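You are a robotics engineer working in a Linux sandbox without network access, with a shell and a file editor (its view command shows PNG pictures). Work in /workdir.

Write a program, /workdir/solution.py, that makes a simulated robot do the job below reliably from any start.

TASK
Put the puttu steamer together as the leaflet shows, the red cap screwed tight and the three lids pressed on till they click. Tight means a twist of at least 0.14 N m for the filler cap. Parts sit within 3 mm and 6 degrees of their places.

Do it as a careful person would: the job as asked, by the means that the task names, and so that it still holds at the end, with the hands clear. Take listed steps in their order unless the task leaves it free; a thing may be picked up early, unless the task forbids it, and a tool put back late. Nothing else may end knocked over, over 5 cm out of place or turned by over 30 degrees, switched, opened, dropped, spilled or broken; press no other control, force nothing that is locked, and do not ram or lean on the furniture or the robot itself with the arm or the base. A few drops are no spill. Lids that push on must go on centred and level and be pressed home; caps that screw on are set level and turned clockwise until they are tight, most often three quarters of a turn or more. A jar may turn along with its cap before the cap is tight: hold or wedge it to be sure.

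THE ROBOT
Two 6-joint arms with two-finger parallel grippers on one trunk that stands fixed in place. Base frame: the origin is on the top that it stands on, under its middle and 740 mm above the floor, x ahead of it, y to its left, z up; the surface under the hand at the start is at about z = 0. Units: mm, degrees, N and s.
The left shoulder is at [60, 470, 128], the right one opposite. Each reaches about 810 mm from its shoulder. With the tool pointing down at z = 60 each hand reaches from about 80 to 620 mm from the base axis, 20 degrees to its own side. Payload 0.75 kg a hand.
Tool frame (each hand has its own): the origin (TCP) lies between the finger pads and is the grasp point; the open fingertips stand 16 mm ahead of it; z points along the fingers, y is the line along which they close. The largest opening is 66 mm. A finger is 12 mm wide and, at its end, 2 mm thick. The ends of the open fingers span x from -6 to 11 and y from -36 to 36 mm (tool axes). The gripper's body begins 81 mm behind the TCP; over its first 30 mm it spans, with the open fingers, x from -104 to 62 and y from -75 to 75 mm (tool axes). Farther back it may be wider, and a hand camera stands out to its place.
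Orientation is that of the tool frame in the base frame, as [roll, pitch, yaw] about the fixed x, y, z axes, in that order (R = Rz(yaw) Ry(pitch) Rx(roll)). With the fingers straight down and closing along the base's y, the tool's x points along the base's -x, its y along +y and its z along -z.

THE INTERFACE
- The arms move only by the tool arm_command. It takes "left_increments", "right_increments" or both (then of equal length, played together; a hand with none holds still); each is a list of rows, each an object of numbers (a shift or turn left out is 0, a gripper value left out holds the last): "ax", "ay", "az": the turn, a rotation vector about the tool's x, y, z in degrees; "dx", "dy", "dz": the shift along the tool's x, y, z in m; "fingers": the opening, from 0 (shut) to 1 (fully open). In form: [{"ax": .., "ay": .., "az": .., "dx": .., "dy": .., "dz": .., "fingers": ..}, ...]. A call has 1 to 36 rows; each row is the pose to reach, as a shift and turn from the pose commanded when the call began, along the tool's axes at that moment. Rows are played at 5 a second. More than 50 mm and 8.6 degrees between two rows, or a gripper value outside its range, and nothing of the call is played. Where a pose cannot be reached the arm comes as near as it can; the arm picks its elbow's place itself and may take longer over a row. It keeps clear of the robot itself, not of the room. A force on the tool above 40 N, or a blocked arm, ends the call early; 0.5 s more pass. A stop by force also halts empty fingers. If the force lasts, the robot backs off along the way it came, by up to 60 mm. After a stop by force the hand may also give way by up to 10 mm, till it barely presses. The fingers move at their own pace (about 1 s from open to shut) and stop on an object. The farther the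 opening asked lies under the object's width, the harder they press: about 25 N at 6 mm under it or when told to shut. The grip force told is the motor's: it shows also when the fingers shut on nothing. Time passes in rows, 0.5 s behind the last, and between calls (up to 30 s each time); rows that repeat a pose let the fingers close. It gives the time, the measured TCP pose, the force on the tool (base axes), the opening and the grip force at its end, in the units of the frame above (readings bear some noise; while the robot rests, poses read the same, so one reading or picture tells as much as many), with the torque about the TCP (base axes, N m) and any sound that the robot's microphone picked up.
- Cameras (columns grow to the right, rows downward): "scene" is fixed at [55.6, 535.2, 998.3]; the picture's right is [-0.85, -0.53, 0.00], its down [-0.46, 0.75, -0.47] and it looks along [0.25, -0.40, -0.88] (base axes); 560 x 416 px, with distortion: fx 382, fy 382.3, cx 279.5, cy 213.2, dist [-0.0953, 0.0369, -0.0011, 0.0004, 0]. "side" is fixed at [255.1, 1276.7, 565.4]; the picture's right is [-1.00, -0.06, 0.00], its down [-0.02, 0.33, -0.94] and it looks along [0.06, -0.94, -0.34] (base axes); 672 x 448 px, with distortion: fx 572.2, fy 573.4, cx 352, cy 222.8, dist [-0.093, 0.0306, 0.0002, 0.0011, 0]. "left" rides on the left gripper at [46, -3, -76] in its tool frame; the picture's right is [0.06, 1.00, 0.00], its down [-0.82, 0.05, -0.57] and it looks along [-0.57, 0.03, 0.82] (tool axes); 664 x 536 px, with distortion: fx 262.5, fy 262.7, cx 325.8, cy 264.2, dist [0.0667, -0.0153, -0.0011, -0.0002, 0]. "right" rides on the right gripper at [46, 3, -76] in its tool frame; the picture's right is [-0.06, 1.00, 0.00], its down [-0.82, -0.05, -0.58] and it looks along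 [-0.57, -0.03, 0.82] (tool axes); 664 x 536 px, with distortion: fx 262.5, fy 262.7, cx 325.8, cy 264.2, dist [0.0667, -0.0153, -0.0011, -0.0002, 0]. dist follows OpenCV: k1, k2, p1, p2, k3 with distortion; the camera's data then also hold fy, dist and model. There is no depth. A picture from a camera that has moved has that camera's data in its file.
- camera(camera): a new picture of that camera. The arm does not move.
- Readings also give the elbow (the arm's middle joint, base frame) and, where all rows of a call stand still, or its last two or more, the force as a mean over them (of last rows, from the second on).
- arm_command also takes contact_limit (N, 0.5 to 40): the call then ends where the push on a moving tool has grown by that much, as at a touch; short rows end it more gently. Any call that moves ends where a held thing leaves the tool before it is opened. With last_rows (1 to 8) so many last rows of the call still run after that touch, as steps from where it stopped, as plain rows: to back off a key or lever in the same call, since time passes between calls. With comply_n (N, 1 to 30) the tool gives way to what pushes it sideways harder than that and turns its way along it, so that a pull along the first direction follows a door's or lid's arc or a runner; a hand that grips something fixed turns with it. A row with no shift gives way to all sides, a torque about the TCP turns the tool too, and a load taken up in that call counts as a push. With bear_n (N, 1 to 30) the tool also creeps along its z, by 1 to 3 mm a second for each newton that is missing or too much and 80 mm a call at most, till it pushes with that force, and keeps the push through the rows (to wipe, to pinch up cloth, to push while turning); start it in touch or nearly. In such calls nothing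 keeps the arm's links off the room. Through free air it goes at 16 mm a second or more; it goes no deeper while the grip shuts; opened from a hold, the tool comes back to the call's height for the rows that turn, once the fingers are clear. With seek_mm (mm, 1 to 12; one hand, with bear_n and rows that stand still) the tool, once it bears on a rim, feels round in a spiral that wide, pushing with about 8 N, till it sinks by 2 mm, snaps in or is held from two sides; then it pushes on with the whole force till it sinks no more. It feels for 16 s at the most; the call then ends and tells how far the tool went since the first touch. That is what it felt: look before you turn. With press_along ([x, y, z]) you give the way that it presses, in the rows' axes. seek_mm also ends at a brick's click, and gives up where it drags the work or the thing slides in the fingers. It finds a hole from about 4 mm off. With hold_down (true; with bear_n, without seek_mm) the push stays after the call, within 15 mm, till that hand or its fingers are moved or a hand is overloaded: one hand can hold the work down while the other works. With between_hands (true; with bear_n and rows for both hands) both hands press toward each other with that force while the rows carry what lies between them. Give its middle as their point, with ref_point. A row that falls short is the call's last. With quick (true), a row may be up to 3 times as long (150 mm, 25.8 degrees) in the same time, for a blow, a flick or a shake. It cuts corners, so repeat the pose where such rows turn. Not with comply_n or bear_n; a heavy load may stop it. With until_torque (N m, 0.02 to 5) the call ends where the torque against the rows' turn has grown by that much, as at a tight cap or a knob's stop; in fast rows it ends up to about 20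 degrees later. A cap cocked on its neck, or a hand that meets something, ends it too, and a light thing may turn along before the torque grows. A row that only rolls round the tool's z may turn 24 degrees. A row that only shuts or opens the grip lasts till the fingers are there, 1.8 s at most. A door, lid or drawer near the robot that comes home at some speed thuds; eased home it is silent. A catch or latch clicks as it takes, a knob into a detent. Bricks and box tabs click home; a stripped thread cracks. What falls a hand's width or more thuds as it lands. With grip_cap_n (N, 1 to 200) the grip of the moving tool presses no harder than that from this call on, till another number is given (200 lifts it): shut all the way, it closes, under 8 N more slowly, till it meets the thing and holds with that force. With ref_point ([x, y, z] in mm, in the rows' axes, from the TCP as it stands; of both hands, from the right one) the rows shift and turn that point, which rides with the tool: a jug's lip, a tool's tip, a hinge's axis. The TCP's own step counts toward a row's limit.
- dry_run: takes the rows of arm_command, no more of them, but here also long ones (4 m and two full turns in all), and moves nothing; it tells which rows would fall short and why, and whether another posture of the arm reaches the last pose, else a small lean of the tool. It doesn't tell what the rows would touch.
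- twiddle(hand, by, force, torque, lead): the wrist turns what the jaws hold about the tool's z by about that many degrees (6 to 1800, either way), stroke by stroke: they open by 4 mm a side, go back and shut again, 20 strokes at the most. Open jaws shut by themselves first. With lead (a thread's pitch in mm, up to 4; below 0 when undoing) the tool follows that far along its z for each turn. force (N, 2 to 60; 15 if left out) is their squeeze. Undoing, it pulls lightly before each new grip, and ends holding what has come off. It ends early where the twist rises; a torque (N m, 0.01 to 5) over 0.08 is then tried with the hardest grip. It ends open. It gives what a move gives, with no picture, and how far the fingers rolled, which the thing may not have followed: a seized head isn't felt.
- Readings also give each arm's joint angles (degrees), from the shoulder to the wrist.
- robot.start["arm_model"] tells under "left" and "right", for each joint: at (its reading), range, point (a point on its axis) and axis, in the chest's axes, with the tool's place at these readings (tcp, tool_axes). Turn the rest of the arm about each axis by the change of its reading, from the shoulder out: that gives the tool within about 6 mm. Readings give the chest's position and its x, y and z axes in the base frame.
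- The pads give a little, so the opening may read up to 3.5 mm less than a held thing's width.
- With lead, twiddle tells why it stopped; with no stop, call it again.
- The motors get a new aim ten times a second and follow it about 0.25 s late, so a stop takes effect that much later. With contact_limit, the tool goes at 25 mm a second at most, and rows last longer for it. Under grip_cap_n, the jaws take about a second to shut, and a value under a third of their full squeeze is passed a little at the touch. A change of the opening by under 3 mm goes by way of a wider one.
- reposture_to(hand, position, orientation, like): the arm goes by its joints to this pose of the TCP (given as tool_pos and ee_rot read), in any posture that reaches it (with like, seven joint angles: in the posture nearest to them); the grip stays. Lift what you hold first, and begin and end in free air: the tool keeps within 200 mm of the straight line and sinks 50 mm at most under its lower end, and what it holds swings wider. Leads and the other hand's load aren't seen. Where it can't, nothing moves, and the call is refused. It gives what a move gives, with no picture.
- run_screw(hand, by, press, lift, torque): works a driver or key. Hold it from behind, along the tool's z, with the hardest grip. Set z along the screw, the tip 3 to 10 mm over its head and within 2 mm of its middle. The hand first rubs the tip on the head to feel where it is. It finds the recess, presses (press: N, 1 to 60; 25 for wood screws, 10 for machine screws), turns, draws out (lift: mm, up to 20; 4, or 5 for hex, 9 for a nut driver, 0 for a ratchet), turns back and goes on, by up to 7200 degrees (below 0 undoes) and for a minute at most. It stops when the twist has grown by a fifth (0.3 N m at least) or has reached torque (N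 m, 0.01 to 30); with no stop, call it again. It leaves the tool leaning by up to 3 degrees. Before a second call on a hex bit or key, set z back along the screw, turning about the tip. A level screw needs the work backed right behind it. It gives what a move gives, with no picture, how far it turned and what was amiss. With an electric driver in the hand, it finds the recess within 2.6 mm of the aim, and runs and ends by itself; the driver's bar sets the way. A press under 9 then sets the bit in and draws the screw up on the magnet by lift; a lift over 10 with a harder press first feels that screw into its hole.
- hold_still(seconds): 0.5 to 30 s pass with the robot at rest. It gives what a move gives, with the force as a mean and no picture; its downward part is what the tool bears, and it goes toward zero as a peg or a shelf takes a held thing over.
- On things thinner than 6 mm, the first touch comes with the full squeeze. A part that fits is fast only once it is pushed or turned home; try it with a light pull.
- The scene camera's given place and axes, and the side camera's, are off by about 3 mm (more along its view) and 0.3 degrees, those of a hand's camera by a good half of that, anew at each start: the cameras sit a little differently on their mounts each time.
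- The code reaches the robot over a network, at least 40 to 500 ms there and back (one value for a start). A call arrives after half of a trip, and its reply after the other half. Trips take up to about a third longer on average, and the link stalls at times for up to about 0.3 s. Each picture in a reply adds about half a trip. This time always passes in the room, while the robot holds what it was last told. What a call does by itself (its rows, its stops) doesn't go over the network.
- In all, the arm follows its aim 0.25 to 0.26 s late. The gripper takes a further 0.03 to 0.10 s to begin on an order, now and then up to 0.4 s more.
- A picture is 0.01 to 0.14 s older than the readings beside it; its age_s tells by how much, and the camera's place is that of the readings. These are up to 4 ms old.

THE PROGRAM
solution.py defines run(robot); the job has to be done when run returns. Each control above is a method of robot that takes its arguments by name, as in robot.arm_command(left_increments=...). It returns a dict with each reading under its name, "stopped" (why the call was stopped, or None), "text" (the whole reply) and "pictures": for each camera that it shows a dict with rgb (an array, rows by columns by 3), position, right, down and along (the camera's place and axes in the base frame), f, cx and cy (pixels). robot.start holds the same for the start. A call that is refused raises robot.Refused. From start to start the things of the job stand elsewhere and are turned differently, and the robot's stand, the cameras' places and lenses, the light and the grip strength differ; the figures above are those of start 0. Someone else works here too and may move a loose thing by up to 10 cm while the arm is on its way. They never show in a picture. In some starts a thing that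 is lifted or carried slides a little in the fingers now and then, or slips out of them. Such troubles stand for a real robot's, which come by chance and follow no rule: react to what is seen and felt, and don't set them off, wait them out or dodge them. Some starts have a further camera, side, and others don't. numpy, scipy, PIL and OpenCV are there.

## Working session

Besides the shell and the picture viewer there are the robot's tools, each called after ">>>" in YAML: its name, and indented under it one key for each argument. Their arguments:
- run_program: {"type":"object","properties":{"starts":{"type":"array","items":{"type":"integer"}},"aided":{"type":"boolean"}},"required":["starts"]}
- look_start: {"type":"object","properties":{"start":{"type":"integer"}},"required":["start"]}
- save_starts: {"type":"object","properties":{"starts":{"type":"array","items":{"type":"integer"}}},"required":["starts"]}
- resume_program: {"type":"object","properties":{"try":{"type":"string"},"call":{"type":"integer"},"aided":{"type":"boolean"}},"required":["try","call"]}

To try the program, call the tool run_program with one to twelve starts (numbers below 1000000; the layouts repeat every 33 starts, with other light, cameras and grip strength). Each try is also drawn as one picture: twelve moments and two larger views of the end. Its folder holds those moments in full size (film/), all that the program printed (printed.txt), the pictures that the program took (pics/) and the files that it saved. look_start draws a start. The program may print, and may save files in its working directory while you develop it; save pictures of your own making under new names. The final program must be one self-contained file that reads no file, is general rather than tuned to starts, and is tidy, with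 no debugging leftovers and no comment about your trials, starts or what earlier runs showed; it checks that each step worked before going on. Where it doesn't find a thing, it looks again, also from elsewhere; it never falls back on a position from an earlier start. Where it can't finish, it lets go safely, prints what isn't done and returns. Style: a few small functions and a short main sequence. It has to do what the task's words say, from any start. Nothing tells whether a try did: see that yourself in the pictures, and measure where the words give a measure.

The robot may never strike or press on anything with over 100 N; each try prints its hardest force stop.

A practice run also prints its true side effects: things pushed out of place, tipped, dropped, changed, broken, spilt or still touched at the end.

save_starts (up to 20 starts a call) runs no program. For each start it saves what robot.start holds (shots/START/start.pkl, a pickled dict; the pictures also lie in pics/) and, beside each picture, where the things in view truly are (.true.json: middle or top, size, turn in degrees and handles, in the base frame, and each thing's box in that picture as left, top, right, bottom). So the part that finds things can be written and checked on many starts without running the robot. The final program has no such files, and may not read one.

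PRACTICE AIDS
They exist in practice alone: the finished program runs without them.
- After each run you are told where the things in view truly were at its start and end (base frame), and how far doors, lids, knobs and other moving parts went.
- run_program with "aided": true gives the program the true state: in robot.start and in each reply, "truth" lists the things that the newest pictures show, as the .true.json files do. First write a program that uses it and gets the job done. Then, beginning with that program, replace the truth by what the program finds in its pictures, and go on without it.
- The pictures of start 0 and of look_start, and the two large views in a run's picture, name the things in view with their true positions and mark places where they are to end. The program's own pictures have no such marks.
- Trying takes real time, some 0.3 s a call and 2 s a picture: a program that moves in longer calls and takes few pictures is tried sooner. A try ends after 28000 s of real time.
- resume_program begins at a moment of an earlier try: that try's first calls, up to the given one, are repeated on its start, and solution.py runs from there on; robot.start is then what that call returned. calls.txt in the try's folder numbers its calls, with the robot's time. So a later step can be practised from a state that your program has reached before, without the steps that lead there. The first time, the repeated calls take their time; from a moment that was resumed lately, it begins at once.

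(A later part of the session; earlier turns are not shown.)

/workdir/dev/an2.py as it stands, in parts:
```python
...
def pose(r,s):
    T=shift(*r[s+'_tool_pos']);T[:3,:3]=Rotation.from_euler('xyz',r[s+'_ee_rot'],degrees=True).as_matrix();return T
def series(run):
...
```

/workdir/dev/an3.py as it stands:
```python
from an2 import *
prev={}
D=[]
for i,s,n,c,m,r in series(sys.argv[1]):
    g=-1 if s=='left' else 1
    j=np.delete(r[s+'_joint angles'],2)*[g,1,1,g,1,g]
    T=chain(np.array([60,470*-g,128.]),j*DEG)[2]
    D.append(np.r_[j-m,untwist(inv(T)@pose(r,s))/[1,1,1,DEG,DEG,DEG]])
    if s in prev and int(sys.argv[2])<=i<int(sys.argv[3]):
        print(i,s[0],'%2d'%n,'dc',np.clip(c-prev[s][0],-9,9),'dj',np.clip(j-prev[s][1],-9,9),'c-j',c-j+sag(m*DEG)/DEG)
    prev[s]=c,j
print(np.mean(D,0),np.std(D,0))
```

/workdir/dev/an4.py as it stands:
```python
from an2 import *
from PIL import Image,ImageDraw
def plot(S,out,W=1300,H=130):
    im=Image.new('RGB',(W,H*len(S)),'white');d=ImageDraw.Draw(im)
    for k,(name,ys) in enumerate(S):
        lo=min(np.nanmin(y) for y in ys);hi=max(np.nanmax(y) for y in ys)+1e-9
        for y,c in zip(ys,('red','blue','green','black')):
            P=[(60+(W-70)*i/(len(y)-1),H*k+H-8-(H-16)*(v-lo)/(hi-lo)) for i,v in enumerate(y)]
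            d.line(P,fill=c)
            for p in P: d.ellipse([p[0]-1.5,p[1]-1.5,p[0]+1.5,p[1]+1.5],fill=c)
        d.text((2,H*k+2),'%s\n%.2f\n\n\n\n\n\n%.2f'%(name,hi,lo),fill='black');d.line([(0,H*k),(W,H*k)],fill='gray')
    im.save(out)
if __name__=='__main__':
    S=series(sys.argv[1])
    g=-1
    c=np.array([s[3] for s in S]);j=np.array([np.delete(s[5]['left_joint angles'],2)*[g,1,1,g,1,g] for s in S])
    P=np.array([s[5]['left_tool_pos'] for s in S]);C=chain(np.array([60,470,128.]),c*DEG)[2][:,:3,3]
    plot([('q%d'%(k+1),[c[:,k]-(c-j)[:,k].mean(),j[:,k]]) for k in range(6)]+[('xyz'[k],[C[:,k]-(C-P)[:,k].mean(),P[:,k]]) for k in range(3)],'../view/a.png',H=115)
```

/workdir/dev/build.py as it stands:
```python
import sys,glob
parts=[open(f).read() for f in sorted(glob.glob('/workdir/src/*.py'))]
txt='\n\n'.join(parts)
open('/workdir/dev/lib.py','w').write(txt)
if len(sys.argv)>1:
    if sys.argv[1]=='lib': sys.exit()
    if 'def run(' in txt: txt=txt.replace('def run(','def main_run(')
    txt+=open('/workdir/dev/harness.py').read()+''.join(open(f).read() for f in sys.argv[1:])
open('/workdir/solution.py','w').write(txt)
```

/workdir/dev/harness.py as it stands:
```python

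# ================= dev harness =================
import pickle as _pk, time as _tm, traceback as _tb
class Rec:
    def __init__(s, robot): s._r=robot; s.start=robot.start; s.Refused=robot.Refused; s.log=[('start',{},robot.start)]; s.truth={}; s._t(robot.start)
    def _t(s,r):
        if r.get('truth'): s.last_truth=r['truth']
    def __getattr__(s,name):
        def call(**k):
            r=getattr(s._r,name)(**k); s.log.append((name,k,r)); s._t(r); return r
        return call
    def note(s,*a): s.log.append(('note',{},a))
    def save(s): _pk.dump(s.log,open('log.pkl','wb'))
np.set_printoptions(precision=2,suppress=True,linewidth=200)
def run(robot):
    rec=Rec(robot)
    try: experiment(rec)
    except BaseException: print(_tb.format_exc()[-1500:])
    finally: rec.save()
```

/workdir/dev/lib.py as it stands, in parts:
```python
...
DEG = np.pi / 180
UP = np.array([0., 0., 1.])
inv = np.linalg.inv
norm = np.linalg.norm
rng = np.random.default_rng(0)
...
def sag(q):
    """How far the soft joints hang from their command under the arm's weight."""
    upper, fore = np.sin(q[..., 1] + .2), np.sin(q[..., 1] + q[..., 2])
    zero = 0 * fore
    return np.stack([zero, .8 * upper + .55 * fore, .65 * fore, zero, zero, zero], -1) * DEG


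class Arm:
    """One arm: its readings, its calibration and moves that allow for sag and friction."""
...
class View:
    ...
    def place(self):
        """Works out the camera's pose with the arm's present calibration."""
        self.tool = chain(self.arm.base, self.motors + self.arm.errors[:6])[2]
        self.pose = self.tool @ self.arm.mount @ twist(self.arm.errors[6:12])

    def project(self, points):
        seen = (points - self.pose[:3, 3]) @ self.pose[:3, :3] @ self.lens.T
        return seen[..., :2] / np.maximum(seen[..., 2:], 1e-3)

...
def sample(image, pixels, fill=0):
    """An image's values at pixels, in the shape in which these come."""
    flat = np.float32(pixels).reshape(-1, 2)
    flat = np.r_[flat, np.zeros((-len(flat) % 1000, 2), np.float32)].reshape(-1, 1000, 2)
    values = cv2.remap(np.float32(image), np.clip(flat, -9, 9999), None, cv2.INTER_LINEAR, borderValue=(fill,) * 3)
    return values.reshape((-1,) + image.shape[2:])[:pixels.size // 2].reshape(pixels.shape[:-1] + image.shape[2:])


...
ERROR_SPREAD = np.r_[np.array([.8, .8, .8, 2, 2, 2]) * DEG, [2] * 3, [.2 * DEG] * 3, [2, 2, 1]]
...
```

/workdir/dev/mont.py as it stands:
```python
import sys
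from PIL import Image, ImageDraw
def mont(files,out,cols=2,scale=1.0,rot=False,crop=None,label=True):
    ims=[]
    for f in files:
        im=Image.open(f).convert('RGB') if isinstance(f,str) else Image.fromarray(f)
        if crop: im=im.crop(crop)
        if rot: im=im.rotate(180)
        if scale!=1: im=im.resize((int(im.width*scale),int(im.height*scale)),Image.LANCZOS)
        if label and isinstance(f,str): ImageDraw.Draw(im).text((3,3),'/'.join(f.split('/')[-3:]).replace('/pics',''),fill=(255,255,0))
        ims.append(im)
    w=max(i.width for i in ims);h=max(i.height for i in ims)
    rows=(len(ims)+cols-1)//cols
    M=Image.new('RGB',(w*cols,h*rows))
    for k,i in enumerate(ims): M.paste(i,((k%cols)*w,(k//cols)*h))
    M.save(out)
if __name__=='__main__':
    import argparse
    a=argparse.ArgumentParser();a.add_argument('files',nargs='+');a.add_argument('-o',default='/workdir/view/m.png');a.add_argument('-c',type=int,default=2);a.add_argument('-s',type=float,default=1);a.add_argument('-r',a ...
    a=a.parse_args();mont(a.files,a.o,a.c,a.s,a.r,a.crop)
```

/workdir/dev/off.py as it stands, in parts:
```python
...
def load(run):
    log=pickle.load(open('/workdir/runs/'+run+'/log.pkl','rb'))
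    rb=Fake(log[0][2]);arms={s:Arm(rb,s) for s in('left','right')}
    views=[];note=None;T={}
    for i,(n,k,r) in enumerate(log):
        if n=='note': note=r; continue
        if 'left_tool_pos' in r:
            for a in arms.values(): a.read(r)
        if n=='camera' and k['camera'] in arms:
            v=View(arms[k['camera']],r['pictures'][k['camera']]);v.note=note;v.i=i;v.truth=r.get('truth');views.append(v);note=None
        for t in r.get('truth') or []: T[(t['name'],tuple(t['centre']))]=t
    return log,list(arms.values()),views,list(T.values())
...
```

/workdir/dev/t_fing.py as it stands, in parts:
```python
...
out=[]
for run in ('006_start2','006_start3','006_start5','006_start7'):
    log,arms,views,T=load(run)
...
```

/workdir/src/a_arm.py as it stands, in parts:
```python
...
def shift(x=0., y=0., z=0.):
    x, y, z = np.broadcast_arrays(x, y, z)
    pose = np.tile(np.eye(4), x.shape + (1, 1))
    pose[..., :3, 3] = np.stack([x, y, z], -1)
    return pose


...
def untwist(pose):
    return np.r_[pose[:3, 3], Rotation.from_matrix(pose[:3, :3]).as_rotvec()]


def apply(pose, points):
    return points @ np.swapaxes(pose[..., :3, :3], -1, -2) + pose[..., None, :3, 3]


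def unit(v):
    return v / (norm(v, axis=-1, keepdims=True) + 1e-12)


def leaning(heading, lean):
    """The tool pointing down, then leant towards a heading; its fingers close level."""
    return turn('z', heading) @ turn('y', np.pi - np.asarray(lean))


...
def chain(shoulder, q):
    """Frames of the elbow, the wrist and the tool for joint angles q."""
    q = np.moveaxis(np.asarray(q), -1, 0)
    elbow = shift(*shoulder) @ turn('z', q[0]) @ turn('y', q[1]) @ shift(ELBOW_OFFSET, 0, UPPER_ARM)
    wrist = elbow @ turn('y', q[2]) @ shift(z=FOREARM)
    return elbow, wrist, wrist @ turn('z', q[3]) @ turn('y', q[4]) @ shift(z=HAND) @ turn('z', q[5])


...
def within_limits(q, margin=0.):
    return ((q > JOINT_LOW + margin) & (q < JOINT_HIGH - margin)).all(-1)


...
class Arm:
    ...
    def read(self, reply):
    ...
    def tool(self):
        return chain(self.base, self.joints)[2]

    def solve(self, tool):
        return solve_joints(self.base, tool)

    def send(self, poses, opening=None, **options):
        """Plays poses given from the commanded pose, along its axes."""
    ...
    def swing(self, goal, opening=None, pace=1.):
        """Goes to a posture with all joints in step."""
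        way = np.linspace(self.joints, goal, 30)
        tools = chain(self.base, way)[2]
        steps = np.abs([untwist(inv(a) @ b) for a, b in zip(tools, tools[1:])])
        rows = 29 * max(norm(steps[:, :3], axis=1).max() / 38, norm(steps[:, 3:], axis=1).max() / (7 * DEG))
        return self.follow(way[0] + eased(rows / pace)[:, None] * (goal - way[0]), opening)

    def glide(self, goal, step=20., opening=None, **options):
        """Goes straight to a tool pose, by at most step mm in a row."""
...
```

View /workdir/view/a.png

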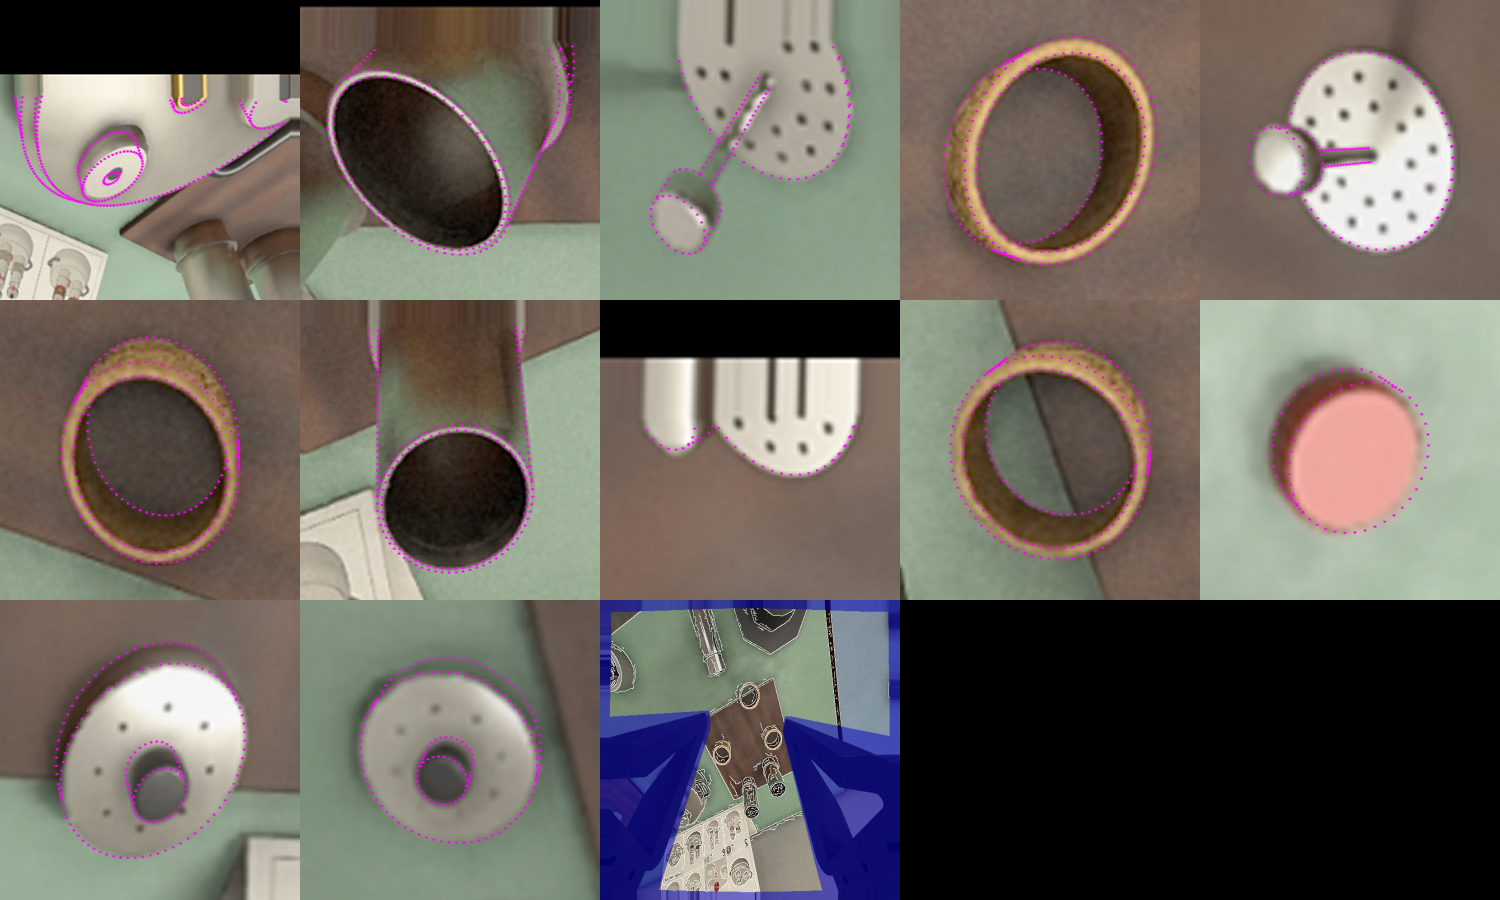

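```bash
cd /workdir; cat > dev/e3.py <<'EOF'
def dither(a,T,amp,n,rep):
    goal=a.solve(T)-a.errors[:6]
    start=chain(a.shoulder,a.motors+a.play-sag(a.motors))[2]
    A=np.repeat(np.linspace(amp,0,n+1)*(-1.)**np.arange(n+1),rep)[:,None]*np.array([1,1,-1,.6,.6,.8])*DEG
    a.send(inv(start)@chain(a.shoulder,goal-sag(goal)+A)[2]); a.play=np.zeros(6)
def experiment(robot):
    arms=L,R=Arm(robot,'left'),Arm(robot,'right')
    for a in arms: a.swing(a.solve(shift(280,np.sign(a.shoulder[1])*400,340)@leaning(0,0)))
    a=L;s=1
    for amp,n,rep in((1.,12,1),(.7,12,1),(1.5,16,1),(.7,8,2),(.6,14,2)):
        E=[]
        for k in range(4):
            T=shift(rng.uniform(280,370),s*rng.uniform(-60,60),rng.uniform(220,260))@leaning(-s*rng.uniform(50,70)*DEG,rng.uniform(35,50)*DEG)
            a.swing(a.solve(T));e=[norm((a.tool-T)[:3,3])]
            for i in range(3): dither(a,T,amp,n,rep);e.append(norm((a.tool-T)[:3,3]))
            T=shift(*rng.normal(0,1.5,2))@T
            dither(a,T,amp,n,rep);e.append(norm((a.tool-T)[:3,3]))
            a.read(robot.hold_still(seconds=3));e.append(norm((a.tool-T)[:3,3]))
            T=shift(z=-6)@T;a.glide(T,2);e.append(norm((a.tool-T)[:2,3]));e.append((a.tool-T)[2,3])
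            E.append(e)
        print(amp,n,rep,np.sqrt(np.mean(np.square(E),0)).round(1))
EOF
python3 dev/build.py dev/e3.py
```

```text
(no output)
```

>>> run_program:
  starts: [3,4]

```text
start 3: the program ran to its end; ended at 517 s after 142 calls; force stops 0; side effects: none; picture: runs/008_start3/film.png
truly, at the start (base frame, mm): puttu steamer middle [322.0, -45.0, 50.0], turned -90.0 degrees; puttu tube middle [438.0, 543.0, 28.0], turned -58.0 degrees; stemmed sieve middle [390.0, -238.0, 56.0], turned 89.0 degrees; coir grip middle [203.0, 412.0, 29.0], turned 52.0 degrees; puttu tube middle [37.0, 249.0, 28.0], turned 84.0 degrees; stemmed sieve middle [220.0, -238.0, 56.0], turned -148.0 degrees; coir grip middle [157.0, 127.0, 28.0], turned 33.0 degrees; puttu tube middle [402.0, 273.0, 75.0], turned 149.0 degrees; stemmed sieve middle [207.0, -435.0, 56.0], turned -14.0 degrees; coir grip middle [154.0, -41.0, 20.0], turned -176.0 degrees; filler cap middle [171.0, -329.0, 22.0], turned 10.0 degrees; vented lid middle [440.0, -357.0, 28.0], turned -159.0 degrees; vented lid middle [438.0, -466.0, 28.0], turned 96.0 degrees; vented lid middle [305.0, -499.0, 25.0], turned 105.0 degrees; tube board middle [322.0, 255.0, 6.0], turned -90.0 degrees; sieve board middle [322.0, -345.0, 6.0], turned -90.0 degrees
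truly, at the end (base frame, mm): puttu steamer middle [322.0, -45.0, 50.0], turned -90.0 degrees; puttu tube middle [438.0, 543.0, 28.0], turned -58.0 degrees; stemmed sieve middle [390.0, -238.0, 56.0], turned 89.0 degrees; coir grip middle [203.0, 412.0, 29.0], turned 52.0 degrees; puttu tube middle [37.0, 249.0, 28.0], turned 84.0 degrees; stemmed sieve middle [220.0, -238.0, 56.0], turned -148.0 degrees; coir grip middle [157.0, 127.0, 28.0], turned 33.0 degrees; puttu tube middle [402.0, 273.0, 75.0], turned 149.0 degrees; stemmed sieve middle [207.0, -435.0, 56.0], turned -14.0 degrees; coir grip middle [154.0, -41.0, 20.0], turned -176.0 degrees; filler cap middle [171.0, -329.0, 22.0], turned 10.0 degrees; vented lid middle [440.0, -357.0, 28.0], turned -159.0 degrees; vented lid middle [438.0, -466.0, 28.0], turned 96.0 degrees; vented lid middle [305.0, -499.0, 25.0], turned 105.0 degrees; steamer leaflet middle [599.0, -11.0, 133.0], turned -89.0 degrees; sieve board middle [322.0, -345.0, 6.0], turned -90.0 degrees
1.0 12 1 [5.8 2.9 3.6 2.5 2.8 2.5 1.1 2.2]
0.7 12 1 [3.3 1.9 3.  2.8 3.6 3.4 0.6 1.1]
1.5 16 1 [3.5 2.5 3.8 3.7 2.2 2.3 0.8 2.9]
0.7 8 2 [3.8 2.5 4.2 3.  3.2 2.7 0.9 3.1]
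0.6 14 2 [3.6 3.  3.3 2.8 3.1 3.  1.2 2.2]

start 4: the program ran to its end; ended at 493 s after 142 calls; force stops 0; side effects: none; picture: runs/008_start4/film.png
truly, at the start (base frame, mm): puttu steamer middle [355.0, -29.0, 50.0], turned -95.0 degrees; puttu tube middle [472.0, 367.0, 75.0], turned -85.0 degrees; stemmed sieve middle [451.0, -334.0, 56.0], turned -55.0 degrees; coir grip middle [219.0, 386.0, 32.0], turned 164.0 degrees; puttu tube middle [488.0, 271.0, 75.0], turned 92.0 degrees; stemmed sieve middle [256.0, -454.0, 56.0], turned 27.0 degrees; coir grip middle [164.0, 183.0, 20.0], turned 145.0 degrees; puttu tube middle [285.0, 273.0, 75.0], turned 44.0 degrees; stemmed sieve middle [593.0, -361.0, 13.0], turned 99.0 degrees; coir grip middle [420.0, 459.0, 20.0], turned 21.0 degrees; filler cap middle [227.0, -396.0, 22.0], turned 98.0 degrees; vented lid middle [215.0, -284.0, 28.0], turned -178.0 degrees; vented lid middle [541.0, -442.0, 23.0], turned -100.0 degrees; vented lid middle [417.0, -460.0, 28.0], turned 83.0 degrees; tube board middle [363.0, 281.0, 6.0], turned -91.0 degrees; steamer leaflet middle [643.0, 51.0, 133.0], turned -89.0 degrees
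truly, at the end (base frame, mm): puttu steamer middle [355.0, -29.0, 50.0], turned -95.0 degrees; puttu tube middle [472.0, 367.0, 75.0], turned -85.0 degrees; stemmed sieve middle [451.0, -334.0, 56.0], turned -55.0 degrees; coir grip middle [219.0, 386.0, 32.0], turned 164.0 degrees; puttu tube middle [488.0, 271.0, 75.0], turned 92.0 degrees; stemmed sieve middle [256.0, -454.0, 56.0], turned 27.0 degrees; coir grip middle [164.0, 183.0, 20.0], turned 145.0 degrees; puttu tube middle [285.0, 273.0, 75.0], turned 44.0 degrees; stemmed sieve middle [593.0, -361.0, 13.0], turned 99.0 degrees; coir grip middle [420.0, 459.0, 20.0], turned 21.0 degrees; filler cap middle [227.0, -396.0, 22.0], turned 98.0 degrees; vented lid middle [215.0, -284.0, 28.0], turned -178.0 degrees; vented lid middle [541.0, -442.0, 23.0], turned -100.0 degrees; vented lid middle [417.0, -460.0, 28.0], turned 83.0 degrees; steamer leaflet middle [643.0, 51.0, 133.0], turned -89.0 degrees; sieve board middle [362.0, -339.0, 6.0], turned -87.0 degrees
1.0 12 1 [2.9 2.6 2.8 2.8 1.4 1.2 0.5 2.6]
0.7 12 1 [4.1 2.1 2.3 2.3 2.3 2.  0.5 2.1]
1.5 16 1 [2.9 2.8 2.1 2.7 2.3 2.  0.6 1.9]
0.7 8 2 [2.3 3.2 2.5 2.6 2.6 2.2 0.7 2.6]
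0.6 14 2 [3.3 2.5 3.  1.7 1.7 1.7 0.6 2.2]
```

```bash
cd /workdir/dev; python3 an3.py ../runs/008_start4 88 125
```

```text
88 l 18 dc [ 0.00 -0.22 -0.29  0.27  0.61 -0.11] dj [-0.40  0.50 -1.20  0.40  1.40 -0.50] c-j [ 0.43  0.30  0.59 -1.05 -0.45  0.40]
89 l 18 dc [ 0.12 -0.38  0.67 -0.08 -0.81  0.22] dj [ 0.30 -0.20  0.80 -0.20 -1.00  0.40] c-j [ 0.25  0.11  0.47 -0.93 -0.26  0.23]
90 l 18 dc [-0.10 -0.13 -0.23  0.12  0.21 -0.25] dj [-0.10  0.00 -0.30  0.20  0.30 -0.30] c-j [ 0.26 -0.02  0.54 -1.01 -0.35  0.28]
91 l 18 dc [ 0.19  0.26 -0.32 -0.20 -0.02  0.30] dj [ 0.10  0.00 -0.10  0.00 -0.50  0.30] c-j [ 0.34  0.24  0.32 -1.21  0.12  0.27]
93 l  8 dc [ 0.25  0.70  1.06 -0.37 -0.61  0.39] dj [ 0.10  0.10  0.70 -0.40 -0.50  0.20] c-j [ 0.49  0.85  0.68 -1.18  0.02  0.46]
94 l  7 dc [ 0.28  9.00 -9.00 -5.86 -9.00  4.57] dj [ 0.20  9.00 -9.00 -5.80 -8.80  4.40] c-j [ 0.57  0.96  0.28 -1.24 -0.77  0.64]
95 l 18 dc [-0.20 -0.22  0.33  0.05 -0.45  0.06] dj [ 0.10  0.70  0.00  0.20 -1.10  0.20] c-j [ 0.27  0.05  0.60 -1.39 -0.12  0.50]
96 l 18 dc [-0.04 -0.53  0.11 -0.14  0.52 -0.05] dj [-0.10 -0.30 -0.10 -0.10  0.80 -0.30] c-j [ 0.33 -0.18  0.81 -1.43 -0.39  0.75]
97 l 18 dc [ 0.10 -0.20  0.21 -0.13 -0.24  0.44] dj [ 0.20 -0.50  0.20 -0.30 -0.50  0.70] c-j [ 0.23  0.11  0.82 -1.26 -0.14  0.49]
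98 l 18 dc [ 0.04 -0.01  0.48  0.08  0.07 -0.19] dj [ 0.00  0.00  0.90  0.00  0.20 -0.30] c-j [ 0.27  0.10  0.40 -1.19 -0.26  0.61]
100 l  6 dc [ 0.25  0.47  0.95 -0.36 -1.26  0.82] dj [ 0.00  0.00  0.20 -0.30 -0.80  0.80] c-j [ 0.52  0.57  1.15 -1.25 -0.72  0.63]
101 l  7 dc [ 1.20 -9.00  9.00  9.00 -7.02 -9.00] dj [ 1.30 -9.00  9.00  9.00 -7.70 -9.00] c-j [ 0.41 -0.23  0.59 -1.28 -0.04  0.43]
102 l 18 dc [-0.24  0.21 -0.33 -0.07  0.44  0.23] dj [-0.10 -0.20  0.00  0.10  0.50  0.00] c-j [ 0.27  0.18  0.26 -1.45 -0.10  0.66]
103 l 18 dc [-0.09  0.02 -0.39 -0.11  0.04  0.06] dj [-0.10  0.00 -0.60 -0.20  0.10  0.30] c-j [ 0.28  0.20  0.48 -1.36 -0.16  0.43]
104 l 18 dc [ 0.02  0.06  0.19 -0.06  0.02 -0.10] dj [ 0.10  0.10  0.10  0.50  0.10 -0.90] c-j [ 0.20  0.17  0.56 -1.92 -0.25  1.22]
105 l 18 dc [ 0.04  0.03 -0.04 -0.51 -0.13  0.69] dj [ 0.00  0.10  0.00 -1.10 -0.30  1.40] c-j [ 0.24  0.10  0.53 -1.33 -0.07  0.51]
107 l  7 dc [ 0.31  0.65  0.94  0.46 -0.90 -0.66] dj [ 0.10 -0.10  0.50  0.20 -0.40 -0.50] c-j [ 0.46  0.85  0.97 -1.07 -0.57  0.35]
108 l  6 dc [-9.00  4.47 -9.00  9.00  8.89 -9.00] dj [-8.80  4.60 -9.00  9.00  8.80 -9.00] c-j [-0.00  0.78  0.14 -1.09 -0.48  0.34]
109 l 18 dc [ 0.24 -0.31  0.15 -0.09 -0.06  0.24] dj [-0.10  0.30 -0.10  0.30  0.10 -0.40] c-j [ 0.34  0.17  0.39 -1.48 -0.65  0.98]
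110 l 18 dc [ 0.07 -0.17 -0.16 -0.53  0.04  0.71] dj [ 0.00 -0.30 -0.40 -0.80 -0.10  1.00] c-j [ 0.41  0.30  0.63 -1.21 -0.51  0.69]
111 l 18 dc [ 0.08  0.06  0.33  0.28 -0.00 -0.20] dj [ 0.20  0.20  0.50  0.50  0.10  0.00] c-j [ 0.29  0.16  0.45 -1.43 -0.61  0.49]
112 l 18 dc [-0.59 -0.44  0.29  0.30  0.04 -0.96] dj [-0.70 -0.50  0.40  0.20 -0.30 -0.90] c-j [ 0.39  0.21  0.34 -1.33 -0.27  0.43]
114 l  8 dc [ 0.31  0.46  1.28  0.45 -0.95 -0.68] dj [ 0.20  0.00  0.70  0.10 -0.70 -0.30] c-j [ 0.51  0.67  0.92 -0.98 -0.53  0.05]
115 l  6 dc [ 2.28  9.00 -9.00 -9.00 -2.67  9.00] dj [ 2.30  8.80 -9.00 -9.00 -2.60  9.00] c-j [ 0.49  1.05 -0.20 -1.09 -0.59  0.70]
116 l 30 dc [-0.24  0.02 -0.20  0.08  0.08 -0.13] dj [ 0.00  0.70 -0.60 -0.10 -0.30  0.50] c-j [ 0.25  0.38  0.21 -0.92 -0.21  0.07]
117 l 30 dc [-0.04 -0.33  0.23  0.13  0.17 -0.35] dj [ 0.10 -0.10  0.00  0.30  0.10 -0.60] c-j [ 0.12  0.15  0.43 -1.08 -0.14  0.31]
118 l 30 dc [-0.06 -0.27  0.17 -0.36  0.05  0.48] dj [-0.20  0.00  0.10 -0.30  0.30  0.40] c-j [ 0.26 -0.11  0.50 -1.14 -0.39  0.39]
119 l 30 dc [ 0.03 -0.70  0.88  0.05 -0.51 -0.05] dj [ 0.00 -0.70  0.70  0.10 -0.40  0.00] c-j [ 0.29 -0.12  0.68 -1.19 -0.50  0.34]
121 l  7 dc [ 0.26  0.41  1.40  0.08 -1.24 -0.33] dj [ 0.00  0.00  1.20  0.30 -1.30 -0.50] c-j [ 0.55  0.29  0.88 -1.41 -0.44  0.52]
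122 l  6 dc [-2.01 -9.00  9.00 -8.67  3.46  9.00] dj [-1.40 -9.00  9.00 -8.80  3.20  9.00] c-j [-0.06 -0.38  0.75 -1.28 -0.17  0.93]
123 l 30 dc [ 0.07  0.36 -0.33  0.37  0.16 -0.25] dj [-0.40 -0.20  0.30  0.40  0.30  0.10] c-j [ 0.41  0.17  0.12 -1.31 -0.32  0.58]
124 l 30 dc [ 0.21  0.23 -0.36 -0.04 -0.21 -0.10] dj [ 0.40  0.10 -0.60 -0.30 -0.30  0.10] c-j [ 0.22  0.31  0.37 -1.05 -0.23  0.38]
[ 0.00  0.01 -0.05  0.00  0.07  0.04 -0.06 -0.03 -0.03  0.00 -0.04 -0.04] [ 0.03  0.04  0.06  0.08  0.06  0.08  0.27  0.30  0.27  0.05  0.05  0.05]
```

```bash
cd /workdir/dev; cat > an5.py <<'EOF'
from an4 import *
def jac(sh,q):
    T=chain(sh,q)[2];J=[]
    for k in range(6):
        T2=chain(sh,q+np.eye(6)[k]*1e-5)[2]
        J.append(np.r_[(T2-T)[:3,3]/1e3,Rotation.from_matrix(T2[:3,:3]@T[:3,:3].T).as_rotvec()]/1e-5)
    return np.array(J)
if __name__=='__main__':
    S=[s for s in series(sys.argv[1]) if s[1]=='left'][int(sys.argv[2]):int(sys.argv[3])]
    g=-1
    c=np.array([s[3] for s in S]);j=np.array([np.delete(s[5]['left_joint angles'],2)*[g,1,1,g,1,g] for s in S])
    tau=np.array([jac(np.array([60,470,128.]),s[4]*DEG)@np.r_[s[5]['left_ft_force'],s[5]['left_ft_torque']] for s in S])
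    e=c-j;e-=e.mean(0);out=[]
    for k in range(6):
        b=np.polyfit(tau[:,k],e[:,k],1);print(k,b,np.corrcoef(tau[:,k],e[:,k])[0,1],tau[:,k].min(),tau[:,k].max())
        out.append(('q%d'%(k+1),[e[:,k],np.polyval(b,tau[:,k]),np.r_[0,np.diff(j[:,k])].clip(-.6,.6)]))
    plot(out,'../view/a.png',H=160)
EOF
python3 an5.py ../runs/007_start3 0 100
```

```text
0 [-0.39 -0.02] -0.627267926186199 -0.7404247812451705 0.7587651468892994
1 [ 0.19 -0.04] 0.2588787928332481 -1.4350352785919576 1.4883745969594437
2 [-0.21 -0.02] -0.9052574666876358 -3.05264779415015 3.057179213797863
3 [-0.71 -0.01] -0.2909073965665667 -0.27412276389266027 0.24681284854130314
4 [ 0.10  0.01] 0.6947259089925644 -1.89336327876106 1.7787290398437532
5 [ 0.38 -0.00] 0.06918777592294648 -0.07626487899580743 0.0704489056583075
```

View /workdir/view/a.png

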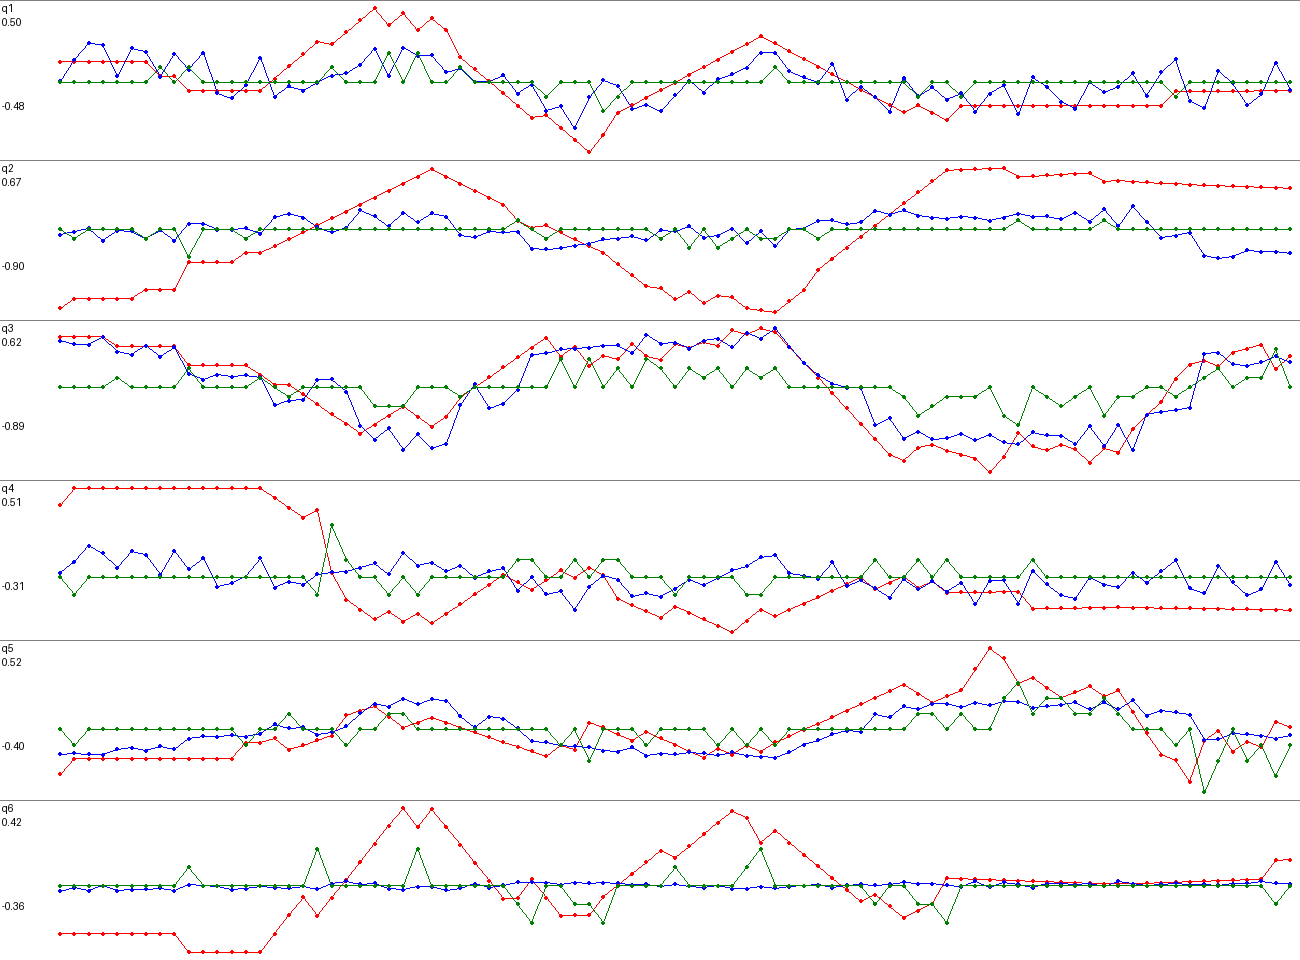

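```bash
cd /workdir/dev; cat > opt_survey.py <<'EOF'
from off import *
import copy
log,arms,views,T=load('006_start5')
L=arms[0];v0=[v for v in views if v.arm is L][0];L.errors[:]=0
r=np.random.default_rng(1)
cells=np.stack(np.meshgrid(np.arange(0,730,30),np.arange(-60,690,30),10.,indexing='ij'),-1).reshape(-1,3)
cells=cells[(norm(cells[:,:2]-[60,470],axis=1)>120)&~((cells[:,0]>540)&(cells[:,1]<130))]
k=np.linspace(-1,1,16);o=np.ones(16)
sq=np.concatenate([np.stack([a*150,b*150,o*6],1) for a,b in((k,o),(k,-o),(o,k),(-o,k))]);nrm=np.repeat([[0,1,0],[0,1,0],[1,0,0],[1,0,0]],16,0)
def view(q,e=np.zeros(15)):
    v=copy.copy(v0);L.errors=e*ERROR_SPREAD;v.motors=q;v.place();L.errors=np.zeros(15);return v
C=[]
while len(C)<700:
    b=r.uniform(-95,25)*DEG;out=r.uniform(200,480);z=r.uniform(290,360);h=b+r.uniform(-160,160)*DEG;l=r.uniform(-35,15)*DEG
    Tt=shift(60+out*np.cos(b),470+out*np.sin(b),z)@leaning(h,l);q=L.solve(Tt)
    if not within_limits(q,6*DEG): continue
    P=apply(Tt,np.array([[-104,0,-92],[-104,0,-145],[62,0,-88],[0,75,-81],[0,-75,-81],[0,36,16],[0,-36,16],[0,0,-220.]]))
    corner=np.array([60,470,128])+300*np.array([np.sin(q[1])*np.cos(q[0]),np.sin(q[1])*np.sin(q[0]),np.cos(q[1])])
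    if P[:,2].min()<280 or P[:,1].max()>560 or P[:,0].max()>620 or P[:,0].min()<110 or corner[1]>525 or abs(q[3])>70*DEG or abs(q[5])>150*DEG or q[2]<40*DEG: continue
    v=view(q);d=cells-v.pose[:3,3];cov=(sample(v.free,v.project(cells))>.9)*np.clip(1.6-norm(d[:,:2],axis=1)/-d[:,2],0,1)
    I=np.zeros((21,21))
    for bi,c in enumerate(([360,280,0],[360,-320,0])):
        X=sq+c;ok=(sample(v.free,v.project(X))>.9)&(norm(X-v.pose[:3,3],axis=1)<900)
        if ok.sum()<4: continue
        X=X[ok];uv=v.project(X);tan=unit(v.project(X+np.cross(nrm[ok],UP))-uv);n=tan[:,::-1]*[1,-1]
        J=np.zeros((len(X),21))
        for j in range(15): J[:,j]=((view(q,np.eye(15)[j]*.01).project(X)-uv)*n).sum(1)*100
        for j,D in enumerate([np.array([1.,0,0]),np.array([0,1.,0]),np.cross(UP,X-c)/150]): J[:,15+3*bi+j]=((v.project(X+D)-uv)*n).sum(1)
        N=J[:,:6]*(np.array([.12,.12,.12,.12,.12,.12])*DEG/ERROR_SPREAD[:6])
        I+=J.T@np.linalg.solve(N@N.T+.5*np.eye(len(X)),J)
    C.append((q,cov,I,unit(d[:,:2])*np.clip(norm(d[:,:2],axis=1)/-d[:,2],0,.6)[:,None]))
W=[shift(350,0,200)@leaning(-58*DEG,35*DEG),shift(350,20,105)@leaning(-58*DEG,0),shift(350,0,200)@leaning(-30*DEG,40*DEG),shift(400,350,40)@leaning(-30*DEG,35*DEG),shift(220,200,40)@leaning(-60*DEG,35*DEG)]
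G=[]
for w in W:
    q=L.solve(w);t0=view(q).tool
    G.append(np.array([untwist(inv(t0)@view(q,np.eye(15)[j]*.01).tool)*100 for j in range(15)]).T*np.array([.2,.2,.2,100,100,100])[:,None])
G=np.vstack(G);P0=np.diag([1.]*12+[100,100,1]+[1e-4]*6)
def score(S,show=False):
    I=P0+sum(C[i][2] for i in S);cv=inv(I)[:15,:15];e=np.sqrt(np.trace(G@cv@G.T)/len(W))
    cov=sum(C[i][1] for i in S);m=sum(C[i][1][:,None]*C[i][3] for i in S)/(cov[:,None]+1e-9)
    par=np.sqrt(sum(C[i][1]*((C[i][3]-m)**2).sum(1) for i in S))
    c=np.mean(np.exp(-cov/1.2))+.5*np.mean(np.exp(-par/.3))
    if show: print(e,c,np.percentile(cov,[0,2,10,50]));return cov
    return e+5*c
S=list(range(10))
for it in range(3):
    for k in range(len(S)): S[k]=min(range(len(C)),key=lambda i:score(S[:k]+[i]+S[k+1:]) if i not in S[:k]+S[k+1:] else 99)
cov=score(S,True)
Q=np.array([C[i][0] for i in S])/DEG;home=np.array([0,-22,90,0,112,0.])
D=lambda a,b:np.abs((a-b)*[1.3,1.3,1.3,1,1,1]).max()
best=None
for t in range(3000):
    o=list(r.permutation(len(Q)));ln=lambda o:D(home,Q[o[0]])+sum(D(Q[a],Q[b]) for a,b in zip(o,o[1:]))+D(Q[o[-1]],home)
    for _ in range(30):
        i,j=sorted(r.integers(len(o)+1,size=2));o2=o[:i]+o[i:j][::-1]+o[j:]
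        if ln(o2)<ln(o): o=o2
    if best is None or ln(o)<best[0]: best=ln(o),o
    if t>150: break
print(best[0]);print([tuple(int(x) for x in Q[i].round()) for i in best[1]])
for i in best[1]: v=view(C[S[i]][0]);print(v.tool[:3,3].round(),v.pose[:3,2])
print(cells[cov<1.3][:,:2].tolist())
EOF
python3 opt_survey.py 2>&1 | grep -v Warn
```

```text
1.9837005444476443 0.08453703188717822 [1.11 2.39 3.25 5.42]
810.476640212312
[(-14, -30, 102, 26, 102, 107), (-3, -20, 88, 15, 112, 92), (-4, -11, 78, 16, 113, 92), (-4, 20, 42, 8, 109, 142), (-58, 19, 43, 24, 100, 132), (-72, 2, 71, 20, 79, 145), (-72, -10, 86, 31, 115, 75), (-67, 13, 54, -10, 103, -138), (2, -1, 74, -26, 85, -131), (-13, 22, 46, -33, 105, -106)]
[274. 504. 330.] [-0.04 -0.16 -0.99]
[292. 504. 347.] [ 0.03 -0.37 -0.93]
[337. 504. 357.] [ 0.04 -0.35 -0.94]
[514. 465. 336.] [-0.3  -0.27 -0.92]
[376. 111. 359.] [-0.11 -0.03 -0.99]
[263.  69. 353.] [-0.03 -0.02 -1.  ]
[229. 257. 336.] [-0.03 -0.07 -1.  ]
[195.  54. 332.] [ 0.1   0.34 -0.94]
[472. 398. 352.] [-0.04 -0.   -1.  ]
[483. 264. 322.] [-0.03  0.06 -1.  ]
[[720.0, 660.0]]
```

```bash
cd /workdir/dev; sed -i 's/P0=np.diag(\[1.\]\*12+/P0=np.diag([1e4]+[1.]*11+/; s/return e+5\*c/return e+2*c/' opt_survey.py; python3 opt_survey.py 2>&1 | grep -v Warn
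```

```text
0.501859768822493 0.09559366545168857 [1.33 2.06 2.98 4.86]
842.2606494388931
[(1, -42, 111, -28, 92, -126), (5, 12, 64, -15, 88, -138), (-13, 22, 46, -33, 105, -106), (-57, 21, 44, -32, 103, -116), (-41, 20, 41, -2, 110, 13), (-72, -10, 86, 31, 115, 75), (-72, 2, 71, 20, 79, 145), (-14, -30, 102, 26, 102, 107), (-3, -20, 88, 15, 112, 92), (-4, 20, 42, 8, 109, 142)]
[241. 379. 332.] [-0.04  0.01 -1.  ]
[528. 461. 297.] [-0.2   0.11 -0.97]
[483. 264. 322.] [-0.03  0.06 -1.  ]
[225.  22. 341.] [ 0.01  0.06 -1.  ]
[395. 166. 339.] [ 0.43 -0.56 -0.71]
[229. 257. 336.] [-0.03 -0.07 -1.  ]
[263.  69. 353.] [-0.03 -0.02 -1.  ]
[274. 504. 330.] [-0.04 -0.16 -0.99]
[292. 504. 347.] [ 0.03 -0.37 -0.93]
[514. 465. 336.] [-0.3  -0.27 -0.92]
[]
```

```bash
cd /workdir; df -h . | tail -1; cat > dev/e_survey.py <<'EOF'
PARK = np.array([0, -22, 90, 0, 112, 0]) * DEG
SURVEY = np.array([(1, -42, 111, -28, 92, -126), (5, 12, 64, -15, 88, -138), (-13, 22, 46, -33, 105, -106),
                   (-57, 21, 44, -32, 103, -116), (-41, 20, 41, -2, 110, 13), (-72, -10, 86, 31, 115, 75),
                   (-72, 2, 71, 20, 79, 145), (-14, -30, 102, 26, 102, 107), (-3, -20, 88, 15, 112, 92),
                   (-4, 20, 42, 8, 109, 142)]) * DEG
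def survey(robot,arms):
    for a in arms: a.swing(PARK,66)
    for a in arms:
        s=np.sign(a.shoulder[1])
        for q in SURVEY*[s,1,1,s,1,s]:
            r=a.swing(q)
            if r: print(r)
            robot.note('survey',a.side); robot.camera(camera=a.side)
        a.swing(PARK)
EOF
cat > dev/e4.py <<'EOF'
def experiment(robot):
    arms=L,R=Arm(robot,'left'),Arm(robot,'right')
    survey(robot,arms)
EOF
python3 - <<'EOF'
s=open('/workdir/dev/harness.py').read()
s=s.replace("    def save(s): _pk.dump(s.log,open('log.pkl','wb'))","""    def save(s):
        for n,k,r in s.log:
            if n=='camera': r['pictures']={c:dict(p,rgb=None) for c,p in r['pictures'].items()}
        _pk.dump(s.log,open('log.pkl','wb'))""")
open('/workdir/dev/harness.py','w').write(s)
s=open('/workdir/dev/off.py').read()
s=s.replace("""    views=[];note=None;T={}
""","""    views=[];note=None;T={}
    import glob,os
    files=sorted([f for f in glob.glob('/workdir/runs/'+run+'/pics/*.png') if not os.path.basename(f).startswith('000_')],key=lambda f:int(os.path.basename(f).split('_')[0]))
    for f,(n,k,r) in zip(files,[e for e in log if e[0]=='camera']):
        p=r['pictures'][k['camera']];r['file']=f
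        if p['rgb'] is None: p['rgb']=cv2.imread(f)[...,::-1].copy()
""")
open('/workdir/dev/off.py','w').write(s)
EOF
python3 dev/build.py dev/e_survey.py dev/e4.py
```

```text
/dev/vda        252G  2.3G   79G   3% /
```

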